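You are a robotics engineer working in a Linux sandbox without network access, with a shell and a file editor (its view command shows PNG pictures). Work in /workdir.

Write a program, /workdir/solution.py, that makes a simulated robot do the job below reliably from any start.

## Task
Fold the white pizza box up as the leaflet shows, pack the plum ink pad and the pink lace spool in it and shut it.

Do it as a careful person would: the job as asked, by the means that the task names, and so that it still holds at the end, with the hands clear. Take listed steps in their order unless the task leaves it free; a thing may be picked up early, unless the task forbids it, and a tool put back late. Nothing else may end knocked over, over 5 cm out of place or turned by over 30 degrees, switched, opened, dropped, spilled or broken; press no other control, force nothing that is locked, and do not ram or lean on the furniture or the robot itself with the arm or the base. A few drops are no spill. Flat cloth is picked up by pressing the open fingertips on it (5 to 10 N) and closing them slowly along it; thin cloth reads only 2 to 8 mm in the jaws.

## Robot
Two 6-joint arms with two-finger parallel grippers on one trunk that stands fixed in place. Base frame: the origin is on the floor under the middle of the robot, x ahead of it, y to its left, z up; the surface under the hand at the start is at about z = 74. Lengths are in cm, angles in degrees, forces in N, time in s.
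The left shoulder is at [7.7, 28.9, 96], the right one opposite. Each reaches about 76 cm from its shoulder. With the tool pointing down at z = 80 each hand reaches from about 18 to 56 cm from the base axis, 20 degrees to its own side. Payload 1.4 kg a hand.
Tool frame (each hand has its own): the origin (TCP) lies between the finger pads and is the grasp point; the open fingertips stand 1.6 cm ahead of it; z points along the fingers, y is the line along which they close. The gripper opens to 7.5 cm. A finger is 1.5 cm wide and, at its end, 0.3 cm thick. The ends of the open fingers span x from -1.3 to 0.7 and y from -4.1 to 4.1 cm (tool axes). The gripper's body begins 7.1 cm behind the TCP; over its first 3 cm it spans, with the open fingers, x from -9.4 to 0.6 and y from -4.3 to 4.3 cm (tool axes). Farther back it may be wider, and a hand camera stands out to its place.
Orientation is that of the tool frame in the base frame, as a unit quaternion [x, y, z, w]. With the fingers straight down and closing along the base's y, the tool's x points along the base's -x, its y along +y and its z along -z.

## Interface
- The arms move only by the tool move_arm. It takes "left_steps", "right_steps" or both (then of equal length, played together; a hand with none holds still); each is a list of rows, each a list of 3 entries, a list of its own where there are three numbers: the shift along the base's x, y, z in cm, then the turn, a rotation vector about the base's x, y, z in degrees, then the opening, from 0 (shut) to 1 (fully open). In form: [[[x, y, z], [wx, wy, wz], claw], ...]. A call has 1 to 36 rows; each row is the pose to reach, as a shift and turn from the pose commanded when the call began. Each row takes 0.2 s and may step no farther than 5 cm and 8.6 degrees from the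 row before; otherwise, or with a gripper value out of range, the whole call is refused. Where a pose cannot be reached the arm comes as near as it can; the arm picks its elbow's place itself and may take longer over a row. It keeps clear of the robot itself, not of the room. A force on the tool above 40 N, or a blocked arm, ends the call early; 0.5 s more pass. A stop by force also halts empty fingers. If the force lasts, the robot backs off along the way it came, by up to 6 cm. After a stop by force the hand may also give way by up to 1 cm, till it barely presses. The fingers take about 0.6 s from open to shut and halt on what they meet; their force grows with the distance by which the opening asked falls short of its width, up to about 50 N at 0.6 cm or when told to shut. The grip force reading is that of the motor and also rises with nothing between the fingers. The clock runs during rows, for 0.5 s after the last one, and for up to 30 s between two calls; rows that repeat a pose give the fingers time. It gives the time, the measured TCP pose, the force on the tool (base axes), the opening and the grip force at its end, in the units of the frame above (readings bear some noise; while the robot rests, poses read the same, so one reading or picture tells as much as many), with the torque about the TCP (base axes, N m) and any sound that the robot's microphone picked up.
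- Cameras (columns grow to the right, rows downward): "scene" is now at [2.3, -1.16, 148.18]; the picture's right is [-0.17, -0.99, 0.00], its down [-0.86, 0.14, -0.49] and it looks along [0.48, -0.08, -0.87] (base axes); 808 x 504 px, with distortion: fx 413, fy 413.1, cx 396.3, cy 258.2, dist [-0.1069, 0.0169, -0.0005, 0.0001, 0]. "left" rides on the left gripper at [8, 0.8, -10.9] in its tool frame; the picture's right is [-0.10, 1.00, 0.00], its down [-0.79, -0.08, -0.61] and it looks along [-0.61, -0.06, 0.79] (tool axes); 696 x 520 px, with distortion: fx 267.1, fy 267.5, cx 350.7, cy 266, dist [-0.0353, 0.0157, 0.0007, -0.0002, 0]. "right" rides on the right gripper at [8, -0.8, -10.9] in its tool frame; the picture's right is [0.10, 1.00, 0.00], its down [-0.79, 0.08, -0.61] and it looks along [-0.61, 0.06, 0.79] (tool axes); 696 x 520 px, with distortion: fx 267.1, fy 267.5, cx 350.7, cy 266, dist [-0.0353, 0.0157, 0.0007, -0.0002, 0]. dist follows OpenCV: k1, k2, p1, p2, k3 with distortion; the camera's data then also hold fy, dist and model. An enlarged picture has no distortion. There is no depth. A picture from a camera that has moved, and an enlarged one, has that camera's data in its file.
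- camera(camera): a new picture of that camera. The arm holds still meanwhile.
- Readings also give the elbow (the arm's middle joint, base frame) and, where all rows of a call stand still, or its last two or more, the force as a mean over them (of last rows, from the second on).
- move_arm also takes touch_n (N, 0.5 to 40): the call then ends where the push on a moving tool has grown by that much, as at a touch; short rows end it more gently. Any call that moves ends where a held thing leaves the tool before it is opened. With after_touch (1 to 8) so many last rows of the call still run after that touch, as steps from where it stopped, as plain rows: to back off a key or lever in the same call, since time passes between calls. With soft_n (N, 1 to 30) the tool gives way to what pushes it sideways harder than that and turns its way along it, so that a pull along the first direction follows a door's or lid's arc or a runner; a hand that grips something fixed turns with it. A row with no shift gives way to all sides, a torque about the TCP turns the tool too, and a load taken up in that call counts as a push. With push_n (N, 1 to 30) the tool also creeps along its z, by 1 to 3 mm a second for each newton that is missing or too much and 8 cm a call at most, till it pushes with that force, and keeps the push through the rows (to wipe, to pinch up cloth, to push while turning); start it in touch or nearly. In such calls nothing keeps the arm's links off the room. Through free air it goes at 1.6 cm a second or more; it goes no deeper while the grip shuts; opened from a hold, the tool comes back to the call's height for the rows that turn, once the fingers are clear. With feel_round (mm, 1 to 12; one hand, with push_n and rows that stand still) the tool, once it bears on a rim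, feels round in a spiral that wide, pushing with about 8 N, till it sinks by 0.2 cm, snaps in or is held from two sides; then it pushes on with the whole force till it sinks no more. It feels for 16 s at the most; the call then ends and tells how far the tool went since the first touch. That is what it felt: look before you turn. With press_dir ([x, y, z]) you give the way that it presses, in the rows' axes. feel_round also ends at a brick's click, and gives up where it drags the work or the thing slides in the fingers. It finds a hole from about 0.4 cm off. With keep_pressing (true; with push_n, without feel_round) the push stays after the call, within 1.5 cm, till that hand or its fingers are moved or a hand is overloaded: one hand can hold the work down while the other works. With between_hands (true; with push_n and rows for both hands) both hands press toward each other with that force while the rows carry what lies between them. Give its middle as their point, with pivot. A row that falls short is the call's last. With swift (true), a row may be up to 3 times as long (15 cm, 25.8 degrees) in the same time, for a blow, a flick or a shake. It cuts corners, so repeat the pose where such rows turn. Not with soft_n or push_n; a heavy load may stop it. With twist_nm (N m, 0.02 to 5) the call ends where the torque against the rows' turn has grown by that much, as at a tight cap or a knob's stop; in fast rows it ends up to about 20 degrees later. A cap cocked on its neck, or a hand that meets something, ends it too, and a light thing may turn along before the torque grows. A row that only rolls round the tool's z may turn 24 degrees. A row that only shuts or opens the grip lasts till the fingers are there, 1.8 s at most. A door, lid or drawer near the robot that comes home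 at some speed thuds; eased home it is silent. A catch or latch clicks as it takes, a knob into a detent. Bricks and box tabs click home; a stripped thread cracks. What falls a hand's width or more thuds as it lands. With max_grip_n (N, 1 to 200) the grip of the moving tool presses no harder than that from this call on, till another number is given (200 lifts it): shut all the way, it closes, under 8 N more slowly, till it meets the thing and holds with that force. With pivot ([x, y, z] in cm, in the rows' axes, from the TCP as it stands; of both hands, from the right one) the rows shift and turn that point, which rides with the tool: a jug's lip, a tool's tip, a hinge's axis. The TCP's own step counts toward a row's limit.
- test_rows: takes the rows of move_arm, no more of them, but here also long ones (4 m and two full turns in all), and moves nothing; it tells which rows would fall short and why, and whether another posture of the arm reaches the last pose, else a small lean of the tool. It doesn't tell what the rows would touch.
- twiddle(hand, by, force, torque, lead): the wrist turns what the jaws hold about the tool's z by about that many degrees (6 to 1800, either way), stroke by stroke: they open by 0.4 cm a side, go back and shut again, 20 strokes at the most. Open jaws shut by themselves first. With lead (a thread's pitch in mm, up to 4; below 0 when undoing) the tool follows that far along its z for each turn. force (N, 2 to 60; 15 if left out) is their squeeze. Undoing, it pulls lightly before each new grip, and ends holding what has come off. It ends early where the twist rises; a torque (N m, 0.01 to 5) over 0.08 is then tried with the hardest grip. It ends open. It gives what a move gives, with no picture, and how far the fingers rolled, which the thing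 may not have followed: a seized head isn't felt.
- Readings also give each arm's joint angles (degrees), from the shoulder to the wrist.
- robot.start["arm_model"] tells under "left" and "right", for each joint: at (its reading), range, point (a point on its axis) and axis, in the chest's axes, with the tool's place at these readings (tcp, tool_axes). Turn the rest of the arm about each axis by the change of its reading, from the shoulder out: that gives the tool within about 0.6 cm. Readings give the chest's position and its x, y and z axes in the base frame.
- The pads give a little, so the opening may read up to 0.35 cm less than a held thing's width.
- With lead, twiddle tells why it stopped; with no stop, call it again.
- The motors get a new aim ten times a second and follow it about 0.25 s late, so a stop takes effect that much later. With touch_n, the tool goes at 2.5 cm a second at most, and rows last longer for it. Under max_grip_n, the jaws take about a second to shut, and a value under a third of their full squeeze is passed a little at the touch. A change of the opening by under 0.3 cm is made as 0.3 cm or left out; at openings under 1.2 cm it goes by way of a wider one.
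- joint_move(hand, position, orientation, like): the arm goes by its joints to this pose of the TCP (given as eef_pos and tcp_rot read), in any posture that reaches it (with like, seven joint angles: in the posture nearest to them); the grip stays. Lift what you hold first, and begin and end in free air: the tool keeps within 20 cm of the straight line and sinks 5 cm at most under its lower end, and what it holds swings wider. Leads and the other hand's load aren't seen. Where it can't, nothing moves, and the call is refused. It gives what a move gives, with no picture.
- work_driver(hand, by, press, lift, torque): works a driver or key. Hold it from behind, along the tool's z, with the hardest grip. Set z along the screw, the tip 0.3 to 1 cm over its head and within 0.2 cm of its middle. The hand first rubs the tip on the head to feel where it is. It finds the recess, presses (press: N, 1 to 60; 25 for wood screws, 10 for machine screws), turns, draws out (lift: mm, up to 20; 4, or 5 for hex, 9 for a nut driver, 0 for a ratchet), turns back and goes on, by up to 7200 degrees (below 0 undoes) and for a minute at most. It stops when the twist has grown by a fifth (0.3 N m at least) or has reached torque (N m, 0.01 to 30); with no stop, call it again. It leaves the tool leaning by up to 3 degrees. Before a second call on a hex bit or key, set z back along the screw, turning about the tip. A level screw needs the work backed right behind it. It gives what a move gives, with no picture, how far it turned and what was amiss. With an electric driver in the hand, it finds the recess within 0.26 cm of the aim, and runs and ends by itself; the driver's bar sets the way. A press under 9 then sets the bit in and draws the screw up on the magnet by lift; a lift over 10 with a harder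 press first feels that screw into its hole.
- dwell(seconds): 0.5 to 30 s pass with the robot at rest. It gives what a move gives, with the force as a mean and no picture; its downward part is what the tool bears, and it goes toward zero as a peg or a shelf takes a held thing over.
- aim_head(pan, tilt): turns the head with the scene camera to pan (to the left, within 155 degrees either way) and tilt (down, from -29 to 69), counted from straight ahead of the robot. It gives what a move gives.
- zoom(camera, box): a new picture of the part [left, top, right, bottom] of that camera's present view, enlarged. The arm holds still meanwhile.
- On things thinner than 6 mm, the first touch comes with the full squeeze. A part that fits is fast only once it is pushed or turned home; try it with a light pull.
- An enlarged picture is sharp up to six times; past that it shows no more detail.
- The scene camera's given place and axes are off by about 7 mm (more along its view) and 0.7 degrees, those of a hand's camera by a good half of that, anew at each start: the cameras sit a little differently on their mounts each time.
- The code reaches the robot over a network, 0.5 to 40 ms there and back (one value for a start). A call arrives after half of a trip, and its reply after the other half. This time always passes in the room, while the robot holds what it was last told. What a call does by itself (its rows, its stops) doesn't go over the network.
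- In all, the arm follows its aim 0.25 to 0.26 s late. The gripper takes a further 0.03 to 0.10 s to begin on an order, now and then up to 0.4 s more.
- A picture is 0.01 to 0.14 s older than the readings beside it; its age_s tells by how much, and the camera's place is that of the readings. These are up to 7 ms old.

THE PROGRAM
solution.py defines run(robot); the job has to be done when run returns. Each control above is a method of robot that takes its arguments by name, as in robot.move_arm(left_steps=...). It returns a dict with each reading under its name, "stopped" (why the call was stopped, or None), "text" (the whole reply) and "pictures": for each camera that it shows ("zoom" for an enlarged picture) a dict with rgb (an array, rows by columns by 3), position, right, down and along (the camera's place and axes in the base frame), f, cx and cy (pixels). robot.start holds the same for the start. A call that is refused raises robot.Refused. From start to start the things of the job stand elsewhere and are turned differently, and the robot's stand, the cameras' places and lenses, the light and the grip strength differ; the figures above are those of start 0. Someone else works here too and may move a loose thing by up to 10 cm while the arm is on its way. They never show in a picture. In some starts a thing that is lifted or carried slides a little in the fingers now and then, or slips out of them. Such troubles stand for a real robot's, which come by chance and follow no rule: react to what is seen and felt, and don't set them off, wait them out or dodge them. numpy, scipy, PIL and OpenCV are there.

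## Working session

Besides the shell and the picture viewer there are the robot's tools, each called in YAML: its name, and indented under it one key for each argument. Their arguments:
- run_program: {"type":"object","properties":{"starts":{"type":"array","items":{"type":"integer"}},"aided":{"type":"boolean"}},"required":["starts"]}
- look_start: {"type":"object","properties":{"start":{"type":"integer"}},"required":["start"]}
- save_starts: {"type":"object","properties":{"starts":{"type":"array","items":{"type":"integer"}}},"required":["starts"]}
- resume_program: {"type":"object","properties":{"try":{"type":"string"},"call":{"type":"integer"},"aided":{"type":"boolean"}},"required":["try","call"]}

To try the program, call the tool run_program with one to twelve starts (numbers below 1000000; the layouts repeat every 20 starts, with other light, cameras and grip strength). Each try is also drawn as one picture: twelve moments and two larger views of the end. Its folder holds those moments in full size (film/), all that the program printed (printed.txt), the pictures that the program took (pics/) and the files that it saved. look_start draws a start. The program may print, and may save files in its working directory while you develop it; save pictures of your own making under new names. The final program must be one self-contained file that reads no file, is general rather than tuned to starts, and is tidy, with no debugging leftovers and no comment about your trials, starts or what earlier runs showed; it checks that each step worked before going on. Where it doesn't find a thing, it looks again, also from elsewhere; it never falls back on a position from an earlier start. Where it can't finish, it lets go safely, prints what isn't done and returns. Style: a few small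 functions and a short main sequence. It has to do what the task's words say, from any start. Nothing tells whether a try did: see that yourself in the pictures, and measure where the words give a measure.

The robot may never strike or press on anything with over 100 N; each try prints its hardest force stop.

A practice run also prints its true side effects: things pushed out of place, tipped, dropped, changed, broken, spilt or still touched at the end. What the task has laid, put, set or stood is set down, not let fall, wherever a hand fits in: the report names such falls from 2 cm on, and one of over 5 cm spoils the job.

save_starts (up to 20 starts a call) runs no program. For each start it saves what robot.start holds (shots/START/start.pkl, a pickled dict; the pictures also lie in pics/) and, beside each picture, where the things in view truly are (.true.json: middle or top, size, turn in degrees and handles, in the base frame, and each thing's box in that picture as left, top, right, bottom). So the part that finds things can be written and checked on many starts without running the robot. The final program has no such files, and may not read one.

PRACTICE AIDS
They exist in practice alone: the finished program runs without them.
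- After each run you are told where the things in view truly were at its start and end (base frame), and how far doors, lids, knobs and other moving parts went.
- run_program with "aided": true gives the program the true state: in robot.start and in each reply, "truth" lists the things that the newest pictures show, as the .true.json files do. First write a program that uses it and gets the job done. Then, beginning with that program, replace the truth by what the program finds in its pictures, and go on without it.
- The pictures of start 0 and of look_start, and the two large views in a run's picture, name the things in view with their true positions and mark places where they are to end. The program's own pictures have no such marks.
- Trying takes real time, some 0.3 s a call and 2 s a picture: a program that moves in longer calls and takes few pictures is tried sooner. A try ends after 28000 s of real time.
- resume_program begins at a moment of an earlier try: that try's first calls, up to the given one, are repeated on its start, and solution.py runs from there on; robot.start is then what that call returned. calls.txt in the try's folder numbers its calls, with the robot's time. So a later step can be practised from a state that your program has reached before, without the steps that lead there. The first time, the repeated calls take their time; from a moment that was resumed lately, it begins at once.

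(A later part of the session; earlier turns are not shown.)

View /workdir/runs/083_start24/film.png

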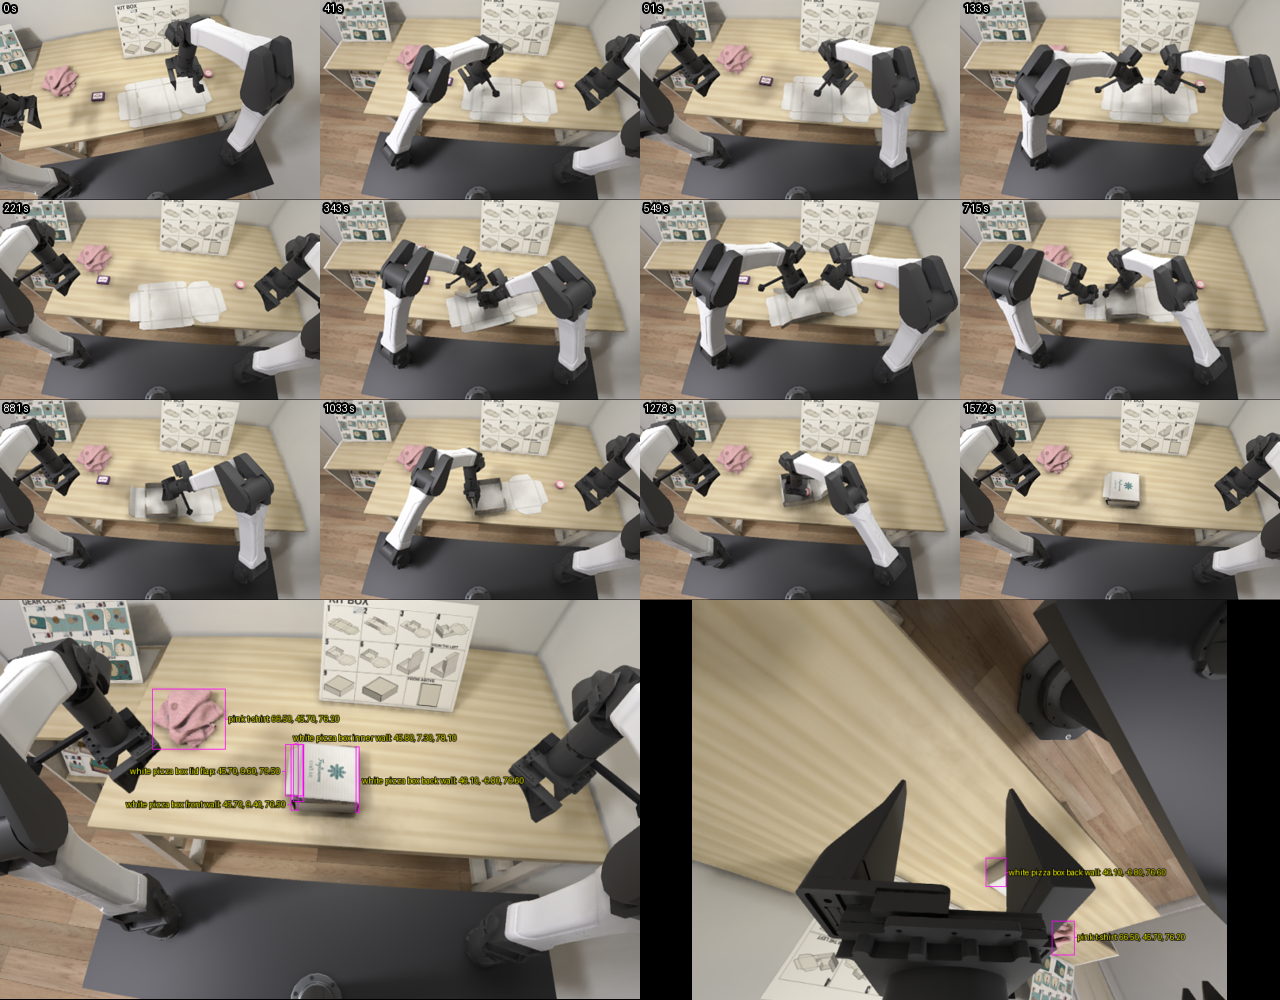

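```bash
cd /workdir && wc -l src/*.py
```

```text
  247 src/a_geometry.py
  279 src/b_seeing.py
  276 src/c_cell.py
   76 src/d_survey.py
  383 src/e_folding.py
  124 src/f_packing.py
  129 src/g_main.py
 1514 total
```

```bash
cd /workdir && cat src/a_geometry.py src/c_cell.py
```

```text
"""Folds a flat pizza box blank, packs an ink pad and a lace spool in it and shuts it.

Lengths are in cm, angles in degrees, forces in N. The box frame has its origin under the middle
of the box's floor, u away from the robot, v toward the front wall (the robot's left) and w up.
"""
import copy
import math
import re
from collections import namedtuple
from contextlib import suppress
from functools import partial

import cv2
import numpy as np
from scipy.ndimage import map_coordinates
from scipy.optimize import least_squares, minimize
from scipy.spatial.transform import Rotation

TABLE = 74.0
CARD = 0.28
X, Y, UP = np.eye(3)


class Unfinished(Exception):
    """A step of the job cannot be done."""


# ---------------------------------------------------------------- geometry

def cs(angle):
    return math.cos(math.radians(angle)), math.sin(math.radians(angle))


def unit(vector):
    return np.asarray(vector, float) / np.linalg.norm(vector)


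def turn(vector):
    """Rotation matrix of a rotation vector in degrees."""
    return cv2.Rodrigues(np.radians(np.asarray(vector, float)))[0]


def turn_of(R):
    skew = np.array([R[2, 1] - R[1, 2], R[0, 2] - R[2, 0], R[1, 0] - R[0, 1]]) / 2
    sine = math.hypot(*skew)
    return skew * math.degrees(math.atan2(sine, (np.trace(R) - 1) / 2)) / max(sine, 1e-12)


def box_at(x, y, yaw):
    """The box frame of a box that lies at this place on the table."""
    return np.array([x, y, TABLE]), turn(yaw * UP)


def place_of(box):
    return np.array([box[0][0], box[0][1], math.degrees(math.atan2(box[1][1, 0], box[1][0, 0]))])


def cut_pattern():
    """The blank's panels: name -> (parent, point on the crease, crease axis, outline lying flat)."""
    def mirrored(half):
        return half + [(-u, v) for u, v in half[::-1]]

    panels = {
        "floor": (None, (0, 0), X, mirrored([(8.65, -7.9), (8.65, 7.9)])),
        "front": ("floor", (0, 7.9), X, mirrored([(8.75, 7.9), (8.75, 12.72)])),
        "top": ("front", (0, 12.72), X, mirrored([(8.38, 12.72), (8.35, 13.4)])),
        "inner": ("top", (0, 13.4), X, mirrored([(8.35, 13.4), (8.08, 17.95), (6.5, 17.95), (6.3, 18.25),
                                                 (3.2, 18.25), (3.0, 17.95)])),
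        "back": ("floor", (0, -7.9), -X, mirrored([(8.65, -12.7), (8.65, -7.9)])),
        "lid": ("back", (0, -12.7), -X, mirrored([(8.22, -27.47), (8.22, -12.7)])),
        "flap": ("lid", (0, -27.5), -X, mirrored([(6.55, -31.38), (7.7, -27.5)])),
    }
    wall = [(8.65, -7.58), (13.45, -7.58), (13.45, 7.58), (8.65, 7.58)]
    front_ear = [(8.95, 7.58), (13.25, 7.58), (13.25, 11.6), (12.3, 13.53), (8.95, 13.53)]
    back_ear = [(8.95, -13.03), (12.27, -13.03), (13.25, -11.1), (13.25, -7.58), (8.95, -7.58)]
    wing = [(8.22, -26.62), (12.15, -25.2), (12.15, -17.6), (11.0, -15.4), (9.8, -14.0), (8.9, -13.4), (8.22, -13.3)]
    for s, side in SIDE.items():
        for name, parent, point, axis, outline in (
                (side, "floor", (s * 8.65, 0), -s * Y, wall),
                (side + " front ear", side, (0, 7.58), X, front_ear),
                (side + " back ear", side, (0, -7.58), -X, back_ear),
                (side + " wing", "lid", (s * 8.2, 0), -s * Y, wing)):
            panels[name] = (parent, point, axis, [(s * u, v) for u, v in outline][::s])
    return panels


SIDE = {1: "far", -1: "near"}
PANELS = cut_pattern()


def folded(angles):
    """Rotation and shift that take each flat panel to its place in the box frame."""
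    placed = {None: (np.eye(3), CARD / 2 * UP)}
    for name, (parent, point, axis, _) in PANELS.items():
        R, p = turn(axis * angles.get(name, 0.0)), np.array([*point, 0.0])
        placed[name] = (placed[parent][0] @ R, placed[parent][0] @ (p - R @ p) + placed[parent][1])
    del placed[None]
    return placed


def corners(box, angles):
    points = [np.array(PANELS[name][3]) @ R[:, :2].T + t for name, (R, t) in folded(angles).items()]
    return np.vstack(points) @ box[1].T + box[0]


# ---------------------------------------------------------------- the arms

HANDS = ("left", "right")
SIGN = {"left": 1, "right": -1}
OTHER = {"left": "right", "right": "left"}
DOWN = np.diag([-1.0, 1.0, -1.0])
LIMITS = np.array([[-148, 173], [-88, 118], [22, 169], [-88, 88], [2, 178], [-118, 118]], float)
WRIST_TO_TCP = np.array([4.4, 0.0, 16.63])
TIP = np.array([0.62, 0.0, 1.52])                    # a fingertip's corner on the camera's side
HEEL = np.array([-1.0, 0.0, 1.52])                   # its other corner
PALM = np.array([-9.4, 0.0, -6.0])                   # the edge of the plate that the fingers stand on
SERVO = np.array([330, 345, 360, 14, 12, 10])        # N m / rad; this give shows in the readings
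FLEX = np.array([1600, 2100, 1100, 105, 115, 100])   # N m / rad; this give does not
OPEN = 7.5

# Spheres (frame, x, y, z, radius); the frames are the tool's, the wrist's and the forearm's.
ARM_SPHERES = np.array([
    [0, -0.6, 1.3, 2.7, 1.1], [0, -4.7, -2.8, -3.3, 0.7], [0, -8.0, 5.5, -6.4, 0.8], [0, -7.8, -3.2, -8.3, 1.6],
    [0, -3.0, 3.5, -6.5, 0.8], [0, -1.3, -3.0, -6.2, 0.2], [0, 9.0, 0.9, -11.5, 0.9], [0, -3.6, -1.8, -13.6, 1.8],
    [1, 7.7, 3.4, -1.7, 0.6], [1, 0.2, 0.2, 0.0, 4.3], [1, 5.0, 0.2, 0.6, 4.4], [2, 0.6, 2.4, 0.4, 3.6],
    [2, 0.1, -1.2, -1.1, 4.5], [2, -4.9, 0.4, -1.8, 4.2], [2, -13.5, 0.2, -1.2, 3.9]])
HAND_SPHERES = np.array([
    [0, -0.6, 0.4, -0.4, 2.1], [0, 0.2, -1.3, -3.5, 1.2], [0, -7.3, -0.2, -5.6, 3.0], [0, -7.8, -2.7, -8.1, 2.3],
    [0, -0.7, 3.3, -7.0, 1.8], [0, 0.1, -3.0, -6.7, 1.3], [0, 8.7, 0.8, -12.0, 2.0], [0, -4.4, -0.2, -11.5, 3.3],
    [0, -5.1, 0.1, -14.9, 3.6], [1, 0.1, -0.3, 0.6, 4.0], [2, 0.0, 0.0, 0.0, 4.0]])
FINGER_SPHERES = np.array([[0, 0, 0, 1.0, 0.5], [0, -1.2, 0.3, -1.5, 1.3], [0, -1, 0.9, -4.5, 1.6], [0, -7, 0.9, -4.5, 1.6]])
TRUNK_CORNER = np.array([15.8, 85.6])                # x and z of the trunk's front top edge

Links = namedtuple("Links", "p R frames points axes")


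def links(hand, q):
    """Forward kinematics."""
    s = SIGN[hand]
    foot, base = np.array([6, 30 * s, 96.0]), turn(-s * q[0] * UP)
    fore, pitch = base @ turn((q[1] + q[2] - 90) * Y), base @ turn((q[1] + q[2] + q[3] - 180) * Y)
    shoulder = foot + 2 * base[:, 0]
    elbow = shoulder + base @ turn(q[1] * Y) @ [0, 0, 26.4]
    knuckle = elbow + fore @ [24.5, 0, 6.0]
    wrist = knuckle - 7.4 * pitch[:, 2]
    yawed = pitch @ turn(s * (q[4] - 90) * X)
    R = yawed @ turn(s * q[5] * UP) @ DOWN
    p = wrist + R @ WRIST_TO_TCP
    return Links(p, R, ((p, R), (wrist, pitch), (knuckle, fore)), (foot, shoulder, elbow, knuckle, wrist, wrist),
                 (-s * UP, base[:, 1], base[:, 1], base[:, 1], s * pitch[:, 0], s * yawed[:, 2]))


def joints(hand, p, R):
    """Inverse kinematics; beyond its reach the arm is stretched out."""
    s = SIGN[hand]
    w = p - R @ WRIST_TO_TCP - [6, 30 * s, 96]
    heading = math.degrees(math.atan2(w[1], w[0]))
    M = turn(-heading * UP) @ R @ DOWN
    pitch = math.atan2(M[0, 2], M[2, 2])
    r, z = math.hypot(w[0], w[1]) - 2 + 7.4 * math.sin(pitch), w[2] + 7.4 * math.cos(pitch)
    upper, lower = 26.4, math.hypot(24.5, 6)
    d = min(max(math.hypot(r, z), 2.0), upper + lower - 1e-6)
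    shoulder = math.atan2(r, z) - math.acos((upper**2 + d**2 - lower**2) / (2 * upper * d))
    elbow = math.pi - math.acos((upper**2 + lower**2 - d**2) / (2 * upper * lower)) + math.atan2(6, 24.5)
    return np.degrees([-s * math.radians(heading), shoulder, elbow, pitch + math.pi - shoulder - elbow,
                       math.pi / 2 - s * math.asin(np.clip(M[1, 2], -1, 1)), s * math.atan2(M[1, 0], M[1, 1])])


def torques(hand, q, tip, force):
    """Joint torques that press the tool's point tip on something with this force."""
    arm = links(hand, q)
    return np.cross(arm.axes, arm.p + arm.R @ tip - np.array(arm.points)) @ force / 100


def spheres(table, frames):
    return np.array([frames[int(row[0])][0] + frames[int(row[0])][1] @ row[1:4] for row in table]), table[:, 4]


def gap_between(a, b):
    return (np.linalg.norm(a[0][:, None] - b[0], axis=2) - a[1][:, None] - b[1]).min()


def attitude(azimuth, lean=0.0, tilt=0.0):
    """Tool pointing down with its camera toward azimuth, leaning that way and tilted sideways."""
    return turn(azimuth * UP) @ turn(tilt * X) @ turn(lean * Y) @ np.diag([1.0, -1.0, -1.0])


def facing(azimuth, lean, tilt, toward):
    """Attitude with the gripper's body tilted toward a direction, and the finger on that side."""
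    finger = int(np.sign(attitude(azimuth)[:, 1] @ toward))
    return attitude(azimuth, lean, finger * tilt), finger


class ArmModel:
    """Where the tool and its camera truly are, for a pose as the motors read it.

    The parameters are the foot's shift (3) and lean (2), the joints' offsets (6) and sag (4)
    and the camera's shift (3) and turn (3) on its mount.
    """
    MEAN = np.r_[np.zeros(4), -1.2, np.zeros(6), 0.25, 0.55, 0.9, -0.5, np.zeros(6)]
    SPREAD = np.r_[2, 2, 2, 0.7, 0.9, 2, 2, 2, 4, 3, 3, 0.15, 0.2, 0.2, 0.3, 0.35, 0.35, 0.35, 0.4, 0.4, 0.4]

    def __init__(self, hand):
        self.hand, self.x = hand, self.MEAN.copy()

    def tool(self, q, x=None):
        x = self.x if x is None else x
        wrist = -cs(q[1] + q[2] + q[3] - 180)[1]
        elbow = 0.7 * cs(q[1] + q[2] - 104)[0] + 0.3 * wrist
        sag = x[11:15] * [cs(q[1])[1] + elbow, elbow, wrist, cs(q[4] - 90)[1]]
        arm = links(self.hand, q + x[5:11] + np.r_[0, sag, 0])
        foot, lean = np.array([6, 30 * SIGN[self.hand], 92.0]), turn([x[3], x[4], 0])
        return foot + x[:3] + lean @ (arm.p - foot), lean @ arm.R

    def order(self, way):
        """The pose to command so that the tool truly gets to this way point and presses as asked."""
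        p, R = way.p, way.R
        for _ in range(3):
            got_p, got_R = self.tool(joints(self.hand, p, R))
            p, R = p + way.p - got_p, way.R @ got_R.T @ R
        q = joints(self.hand, p, R)
        give = np.degrees(torques(self.hand, q, way.tip, way.force) * (1 / SERVO + 1 / FLEX)) if way.force.any() else 0
        return links(self.hand, q + give)[:2]

    def mounted(self, cam, read, tool, x):
        p, R = read[1].T @ (cam.p - read[0]) + x[15:18], turn(x[18:]) @ read[1].T @ cam.R
        return cam.at(tool[0] + tool[1] @ p, tool[1] @ R)

    def camera(self, cam, read):
        return self.mounted(cam, read, self.tool(joints(self.hand, *read)), self.x)

    def learn(self, fingertips, views):
        """Fits the model to sights of the hand's own fingertips and of the flat blank."""
        def residuals(z):
            x = self.MEAN + z * self.SPREAD
            out = [z]
            for cam, read, points, pixels in fingertips:
                out.append((self.mounted(cam, read, (np.zeros(3), np.eye(3)), x).pixels(points) - pixels).ravel() / 0.5)
            for cam, read, q, seen, centre, weight in views:
                now = self.mounted(cam, read, self.tool(q, x), x)
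                R = now.R @ seen.R.T
                out.append(weight @ np.r_[now.p - centre - R @ (seen.p - centre), turn_of(R)])
            return np.concatenate(out)

        result = least_squares(residuals, (self.x - self.MEAN) / self.SPREAD, loss="soft_l1", f_scale=2.5, max_nfev=8)
        self.x = self.MEAN + result.x * self.SPREAD
        return result.fun[len(self.x):]


# ---------------------------------------------------------------- the robot and what it knows

Way = namedtuple("Way", "p R opening tip force")
WORLD = box_at(0, 0, 0)
ROOMY_PLACES = np.array([[40.0, 6.0, 0.0], [40.0, 14.0, -16.0]])


class Stopped(Exception):
    """A move did not end as planned; the step has to be begun anew."""


def way_in(frame, point, R, opening=0.0, finger=0, force=(0, 0, 0), part=TIP):
    """A way point: a finger's tip (0: the middle between both) at this point, pressing with this force."""
    tip, R = part + finger * opening / 2 * Y, frame[1] @ R
    return Way(frame[0] + frame[1] @ point - R @ tip, R, opening, tip, frame[1] @ force)


def in_step(ways):
    """Pairs up the hands' way points; a hand that has run out of them stays at its last."""
    count = max(map(len, ways.values()))
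    return [{hand: own[min(i, len(own) - 1)] for hand, own in ways.items()} for i in range(count)]


def parked(hand):
    return way_in(WORLD, (30, 42 * SIGN[hand], 22), attitude(140 * SIGN[hand]), OPEN)


class Cell:
    def __init__(self, robot):
        self.robot, self.reply = robot, robot.start
        self.model = {hand: ArmModel(hand) for hand in HANDS}
        self.aim = {hand: self.read(hand) for hand in HANDS}
        self.opening, self.unsure = dict.fromkeys(HANDS, OPEN), set(HANDS)
        self.box, self.angles = box_at(*ROOMY_PLACES[0]), dict.fromkeys(PANELS, 0.0)
        self.eye, self.obstacles, self.distances, self.table_edge = None, np.zeros(GRID.shape[:2], np.uint8), None, 0.0
        self.bare, self.items, self.pinching, self.clicks = None, {}, False, 0

    def call(self, control, **arguments):
        try:
            self.reply = {**self.reply, **getattr(self.robot, control)(**arguments)}
        except self.robot.Refused as why:
            raise Stopped(why) from why
        self.clicks += self.reply["text"].count("click")
        return self.reply

    def wait(self, seconds):
        self.call("dwell", seconds=seconds)

    def read(self, hand):
        return np.array(self.reply[hand + "_eef_pos"], float), Rotation.from_quat(self.reply[hand + "_tcp_rot"]).as_matrix()

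    def width(self, hand):
        return self.reply[hand + "_width"]

    def feel(self, hand, tip):
        """Where this point of the tool truly is and the force that it exerts, from the joints' give."""
        q = joints(hand, *self.read(hand))
        give = joints(hand, *self.aim[hand]) - q
        p, R = self.model[hand].tool(q - give * SERVO / FLEX)
        weight = np.array([1, 1, 1, 7, 7, 7])
        return p + R @ tip, np.linalg.lstsq(torques(hand, q, tip, np.eye(3)) * weight[:, None], weight * SERVO * np.radians(give), rcond=None)[0]

    def way(self, *arguments, **options):
        return way_in(self.box, *arguments, **options)

    def swing(self, hand, way):
        """Way points that take the hand to this one by an even turn of its joints."""
        model = self.model[hand]
        start, end = joints(hand, *self.aim[hand]), joints(hand, *model.order(way))
        stops = np.linspace(start, end, int(abs(end - start).max() / 7) + 2)[1:-1]
        return [Way(*model.tool(q), way.opening, TIP, np.zeros(3)) for q in stops] + [way]

    def move(self, ways, cm=3.0, deg=7.5, **options):
        """Takes each hand through its way points, at most cm and deg a row."""
        goals = [{hand: (*self.model[hand].order(way), way.opening) for hand, way in stage.items()} for stage in in_step(ways)]
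        for _ in range(12):
            rows = self.rows_through(goals, cm, deg)
            goals = self.play(rows[:36], options) + rows[36:]
            if not goals:
                return
        raise Stopped("the move does not come to an end")

    def rows_through(self, goals, cm, deg):
        rows, last = [], dict(self.aim)
        for goal in goals:
            legs = {hand: (p - last[hand][0], turn_of(R @ last[hand][1].T)) for hand, (p, R, _) in goal.items()}
            count = max(1, *(math.ceil(max(np.linalg.norm(shift) / cm, np.linalg.norm(spin) / deg) - 1e-3) for shift, spin in legs.values()))
            rows += [{hand: (last[hand][0] + shift * i / count, turn(spin * i / count) @ last[hand][1], goal[hand][2])
                      for hand, (shift, spin) in legs.items()} for i in range(1, count + 1)]
            last.update(goal)
        return rows

    def play(self, rows, options):
        """One call of move_arm. Returns the rows that are left if it ended because card slid out of the jaws."""
        steps = {hand + "_steps": [[(row[hand][0] - self.aim[hand][0]).tolist(), turn_of(row[hand][1] @ self.aim[hand][1].T).tolist(),
                                    min(row[hand][2] / OPEN, 1.0)] for row in rows] for hand in rows[0]}
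        reply = self.call("move_arm", **steps, **options)
        for hand, (p, R, opening) in rows[-1].items():
            self.aim[hand], self.opening[hand] = (p, R), opening
        meant = {hand: (*self.aim[hand], self.opening[hand]) for hand in HANDS}
        short = [hand for hand in HANDS if hand + " hand out of reach" in reply["text"]]
        for hand in HANDS if reply["stopped"] else short:
            self.aim[hand] = self.read(hand)
            self.unsure.add(hand)
        if reply["stopped"] and "left the tool" in reply["stopped"]:
            row = re.search(r"row (\d+)", reply["stopped"])
            return [{**meant, **rest} for rest in rows[min(int(row[1]) if row else 36, len(rows)) - 1:]]
        if reply["stopped"] or short:
            raise Stopped(reply["stopped"] or "out of reach")
        return []

    def raised(self, hand, way):
        """This way point with the whole arm swung up from the shoulder."""
        p, R = links(hand, joints(hand, way.p, way.R) - [0, 14, 0, 0, 0, 0])[:2]
        return way._replace(p=p, R=R)

    def go(self, hand, ways, **options):
        self.move({hand: ways}, **options)

    def follow(self, hand, ways):
        """Goes through the way points one by one, pushing along u and down as much more as keeps the fingertip on them."""
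        along, extra, rise = self.box[1][:, 0], 0.0, 0.0
        for way in ways:
            self.go(hand, [way._replace(p=way.p + rise * UP, force=way.force + extra * along)], cm=0.6)
            miss = way.p + way.R @ way.tip - self.feel(hand, way.tip)[0]
            extra, rise = np.clip(extra + 1.8 * miss @ along, -4, 5), np.clip(rise + 0.6 * miss[2], -0.35, 0.35)

    def park(self, *hands):
        """Takes the hands aside. After a stop only a move by the joints makes the commanded pose known again."""
        self.move({hand: self.swing(hand, parked(hand)) for hand in hands}, cm=4.5, deg=8.4)
        for hand in sorted(self.unsure & set(hands)):
            p, R = self.aim[hand]
            with suppress(Stopped):
                self.call("joint_move", hand=hand, position=p.tolist(), orientation=Rotation.from_matrix(R).as_quat().tolist())
                self.unsure.remove(hand)

    def touch(self, hand, way):
        """Lowers the fingertip on to the surface at this way point and corrects the arm's height by it."""
        in_air = np.clip(self.feel(hand, way.tip)[1][2], -4, 0)
        for depth in np.arange(0, 1.7, 0.2):
            self.go(hand, [way._replace(p=way.p - depth * UP)] * 2, cm=0.4)
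            tip, force = self.feel(hand, way.tip)
            if force[2] < in_air - 6:
                self.model[hand].x[2] -= tip[2] - (way.p + way.R @ way.tip)[2]
                return
        raise Stopped("nothing under the fingertip")

    def picture(self, around, half=120):
        """An enlarged picture of these points from the head."""
        pixels = self.eye.pixels(around)
        size = np.array(self.eye.image.shape[1::-1])
        half = min(max(half, *((np.ptp(pixels, axis=0) / 2 + 18) * [1, 1.6])), 300) * np.array([1, 1 / 1.6])
        middle = np.clip((pixels.min(0) + pixels.max(0)) / 2, half, size - half)
        reply = self.call("zoom", camera="scene", box=[int(edge) for edge in (*(middle - half), *(middle + half))])
        return Camera(reply["pictures"]["zoom"]).at(self.eye.p, self.eye.R)

    def evidence(self, cam):
        return card_evidence(cam, hidden_by_robot(cam, [links(hand, joints(hand, *self.read(hand))) for hand in HANDS]))

    def look(self, *free, **expected):
        """Measures the box's place and the named creases anew; returns how far the box has moved."""
        self.angles.update(expected)
        before = corners(self.box, self.angles)
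        for _ in range(3):
            cam, place = self.picture(corners(self.box, self.angles)), place_of(self.box)
            rows, columns = np.array([(20, 90), (20, 170), (80, 90), (80, 170)]).T
            lift = cv2.getPerspectiveTransform(np.float32([columns, rows]).T.copy(), np.float32(cam.pixels(GRID[rows, columns])))
            backdrop = cv2.warpPerspective(self.obstacles, lift, cam.image.shape[1::-1])
            found, angles, fit = fit_box(cam, self.evidence(cam), backdrop, place, self.angles, [*free, *expected])
            self.box, self.angles = box_at(*found), {**self.angles, **angles}
            if fit > 0.75 and math.dist(found[:2], place[:2]) < 2:
                return np.linalg.norm(corners(self.box, self.angles)[:4] - before[:4], axis=1).max()
        raise Stopped("the box does not look as it should")

    def make_sure(self):
        """Ends the step if the box is no longer where the hands are heading."""
        if self.look() > 1.5:
            raise Stopped("the box has been moved")

    def clearance(self, points, berth=0.0):
        """How far each point is from the leaflet, which leans back, and from the items with this berth round them."""
        height = points[:, 2] - TABLE
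        cells = (points[:, :2] - 0.45 * height[:, None] * [1, 0] - GRID[0, 0, :2]) / CELL
        gaps = [0.9 * map_coordinates(self.distances, cells.T, order=1, mode="nearest")]
        for item, place in self.items.values():
            beside = abs((points - [*place[:2], TABLE]) @ turn(place[2] * UP))[:, :2] - item.rim.max(0)[:2]
            gaps.append(np.maximum(beside.max(1) - berth, height - item.height - 3 * berth))
        return np.min(gaps, axis=0)


class Rehearsal(Cell):
    """Takes down the poses of a step without moving, to judge where the box should lie for it."""

    def __init__(self, cell, act, berth=0.0):
        self.__dict__.update(cell.__dict__, angles=dict(cell.angles), stages=[{}], shapes=[], berth=berth)
        self.look()
        act(self)

    def call(self, control, **arguments):
        return self.reply

    def swing(self, hand, way):
        return [way]

    def move(self, ways, **options):
        stages = in_step(ways)
        for stage in stages:
            known = self.stages[-1]
            change = max(np.linalg.norm(way.p - known[hand].p) / 3 + np.linalg.norm(way.R - known[hand].R) / 0.5
                         + np.linalg.norm(way.force - known[hand].force) / 8 if hand in known else 9 for hand, way in stage.items())
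            if change > (0.3 if stage is stages[-1] else 1):
                self.stages.append({**known, **stage})

    def park(self, *hands):
        self.stages.append({hand: way for hand, way in self.stages[-1].items() if hand not in hands})

    def touch(self, hand, way):
        self.go(hand, [way])

    def follow(self, hand, ways):
        self.go(hand, ways)

    def look(self, *free, **expected):
        self.angles.update(expected)
        self.shapes.append(rim_of(WORLD, self.angles) - WORLD[0])
        return 0.0

    def margins(self, place):
        """The room (about in cm) that the step has with the box at this place, by what limits it."""
        box = box_at(*place)
        R = box[1] @ self.box[1].T
        shape = np.vstack(self.shapes) @ box[1].T + box[0]
        found = {"table": [place[0] - 5.5 - self.table_edge + 1], "things": [self.clearance(shape, self.berth).min()],
                 "joints": [], "trunk": [], "arms": [9]}
        solids = {}
        for stage in self.stages:
            for hand, way in stage.items():
                if id(way) not in solids:
                    there = way._replace(p=box[0] + R @ (way.p - self.box[0]), R=R @ way.R, force=R @ way.force)
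                    solids[id(way)] = self.judge(hand, there, found)
            if len(stage) == 2:
                left, right = (solids[id(way)] for way in stage.values())
                found["arms"] += [gap_between(left[0], right[0]), gap_between(left[1], right[1]) - 0.5]
        return {limit: min(values) for limit, values in found.items()}

    def judge(self, hand, way, found):
        q = joints(hand, *self.model[hand].order(way))
        told, true = links(hand, q).frames, links(hand, joints(hand, way.p, way.R)).frames
        fingers = np.vstack([(FINGER_SPHERES + [0, 0, way.opening / 2, 0, 0]) * [1, 1, side, 1, 1] for side in (1, -1)])
        found["table"].append(2 + (way.p[0] - self.table_edge - 1) * np.clip(-way.force[2] / 8, 0, 1))
        found["joints"].append((np.minimum(q - LIMITS[:, 0], LIMITS[:, 1] - q) / [3, 3, 7, 3, 3, 3]).min())
        for frames in (told, true):
            centres, radii = spheres(HAND_SPHERES, frames)
            beyond = centres[:, ::2] - TRUNK_CORNER
            found["trunk"].append((np.hypot(*np.maximum(beyond, 0).T) + np.minimum(beyond.max(1), 0) - radii).min() - 0.5)
        centres, radii = spheres(np.vstack([HAND_SPHERES[2:], fingers]), true)
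        found["things"].append((self.clearance(centres) - radii).min())
        return spheres(ARM_SPHERES, told), spheres(np.vstack([ARM_SPHERES, fingers]), true)

    def best_place(self):
        """Where the box lies now if there is room enough, else the nearest place with more of it."""
        here = place_of(self.box)

        def crowding(place):
            room = np.array(list(self.margins(place).values()))
            return np.log(np.exp(-2 * room).sum() + math.exp(-4)) / 2 + 0.02 * np.linalg.norm((place - here) * [1, 1, 0.3]) + (place[2] / 40) ** 4

        staying = crowding(here)
        if staying < -1.2:
            return here
        start = min(here, *ROOMY_PLACES, key=crowding)
        simplex = np.vstack([start, start + np.diag([4, -5, 10])])
        best = minimize(crowding, start, method="Nelder-Mead", options=dict(initial_simplex=simplex, maxfev=70, xatol=0.4, fatol=0.03))
        return best.x if best.fun < staying - 0.25 else here
```

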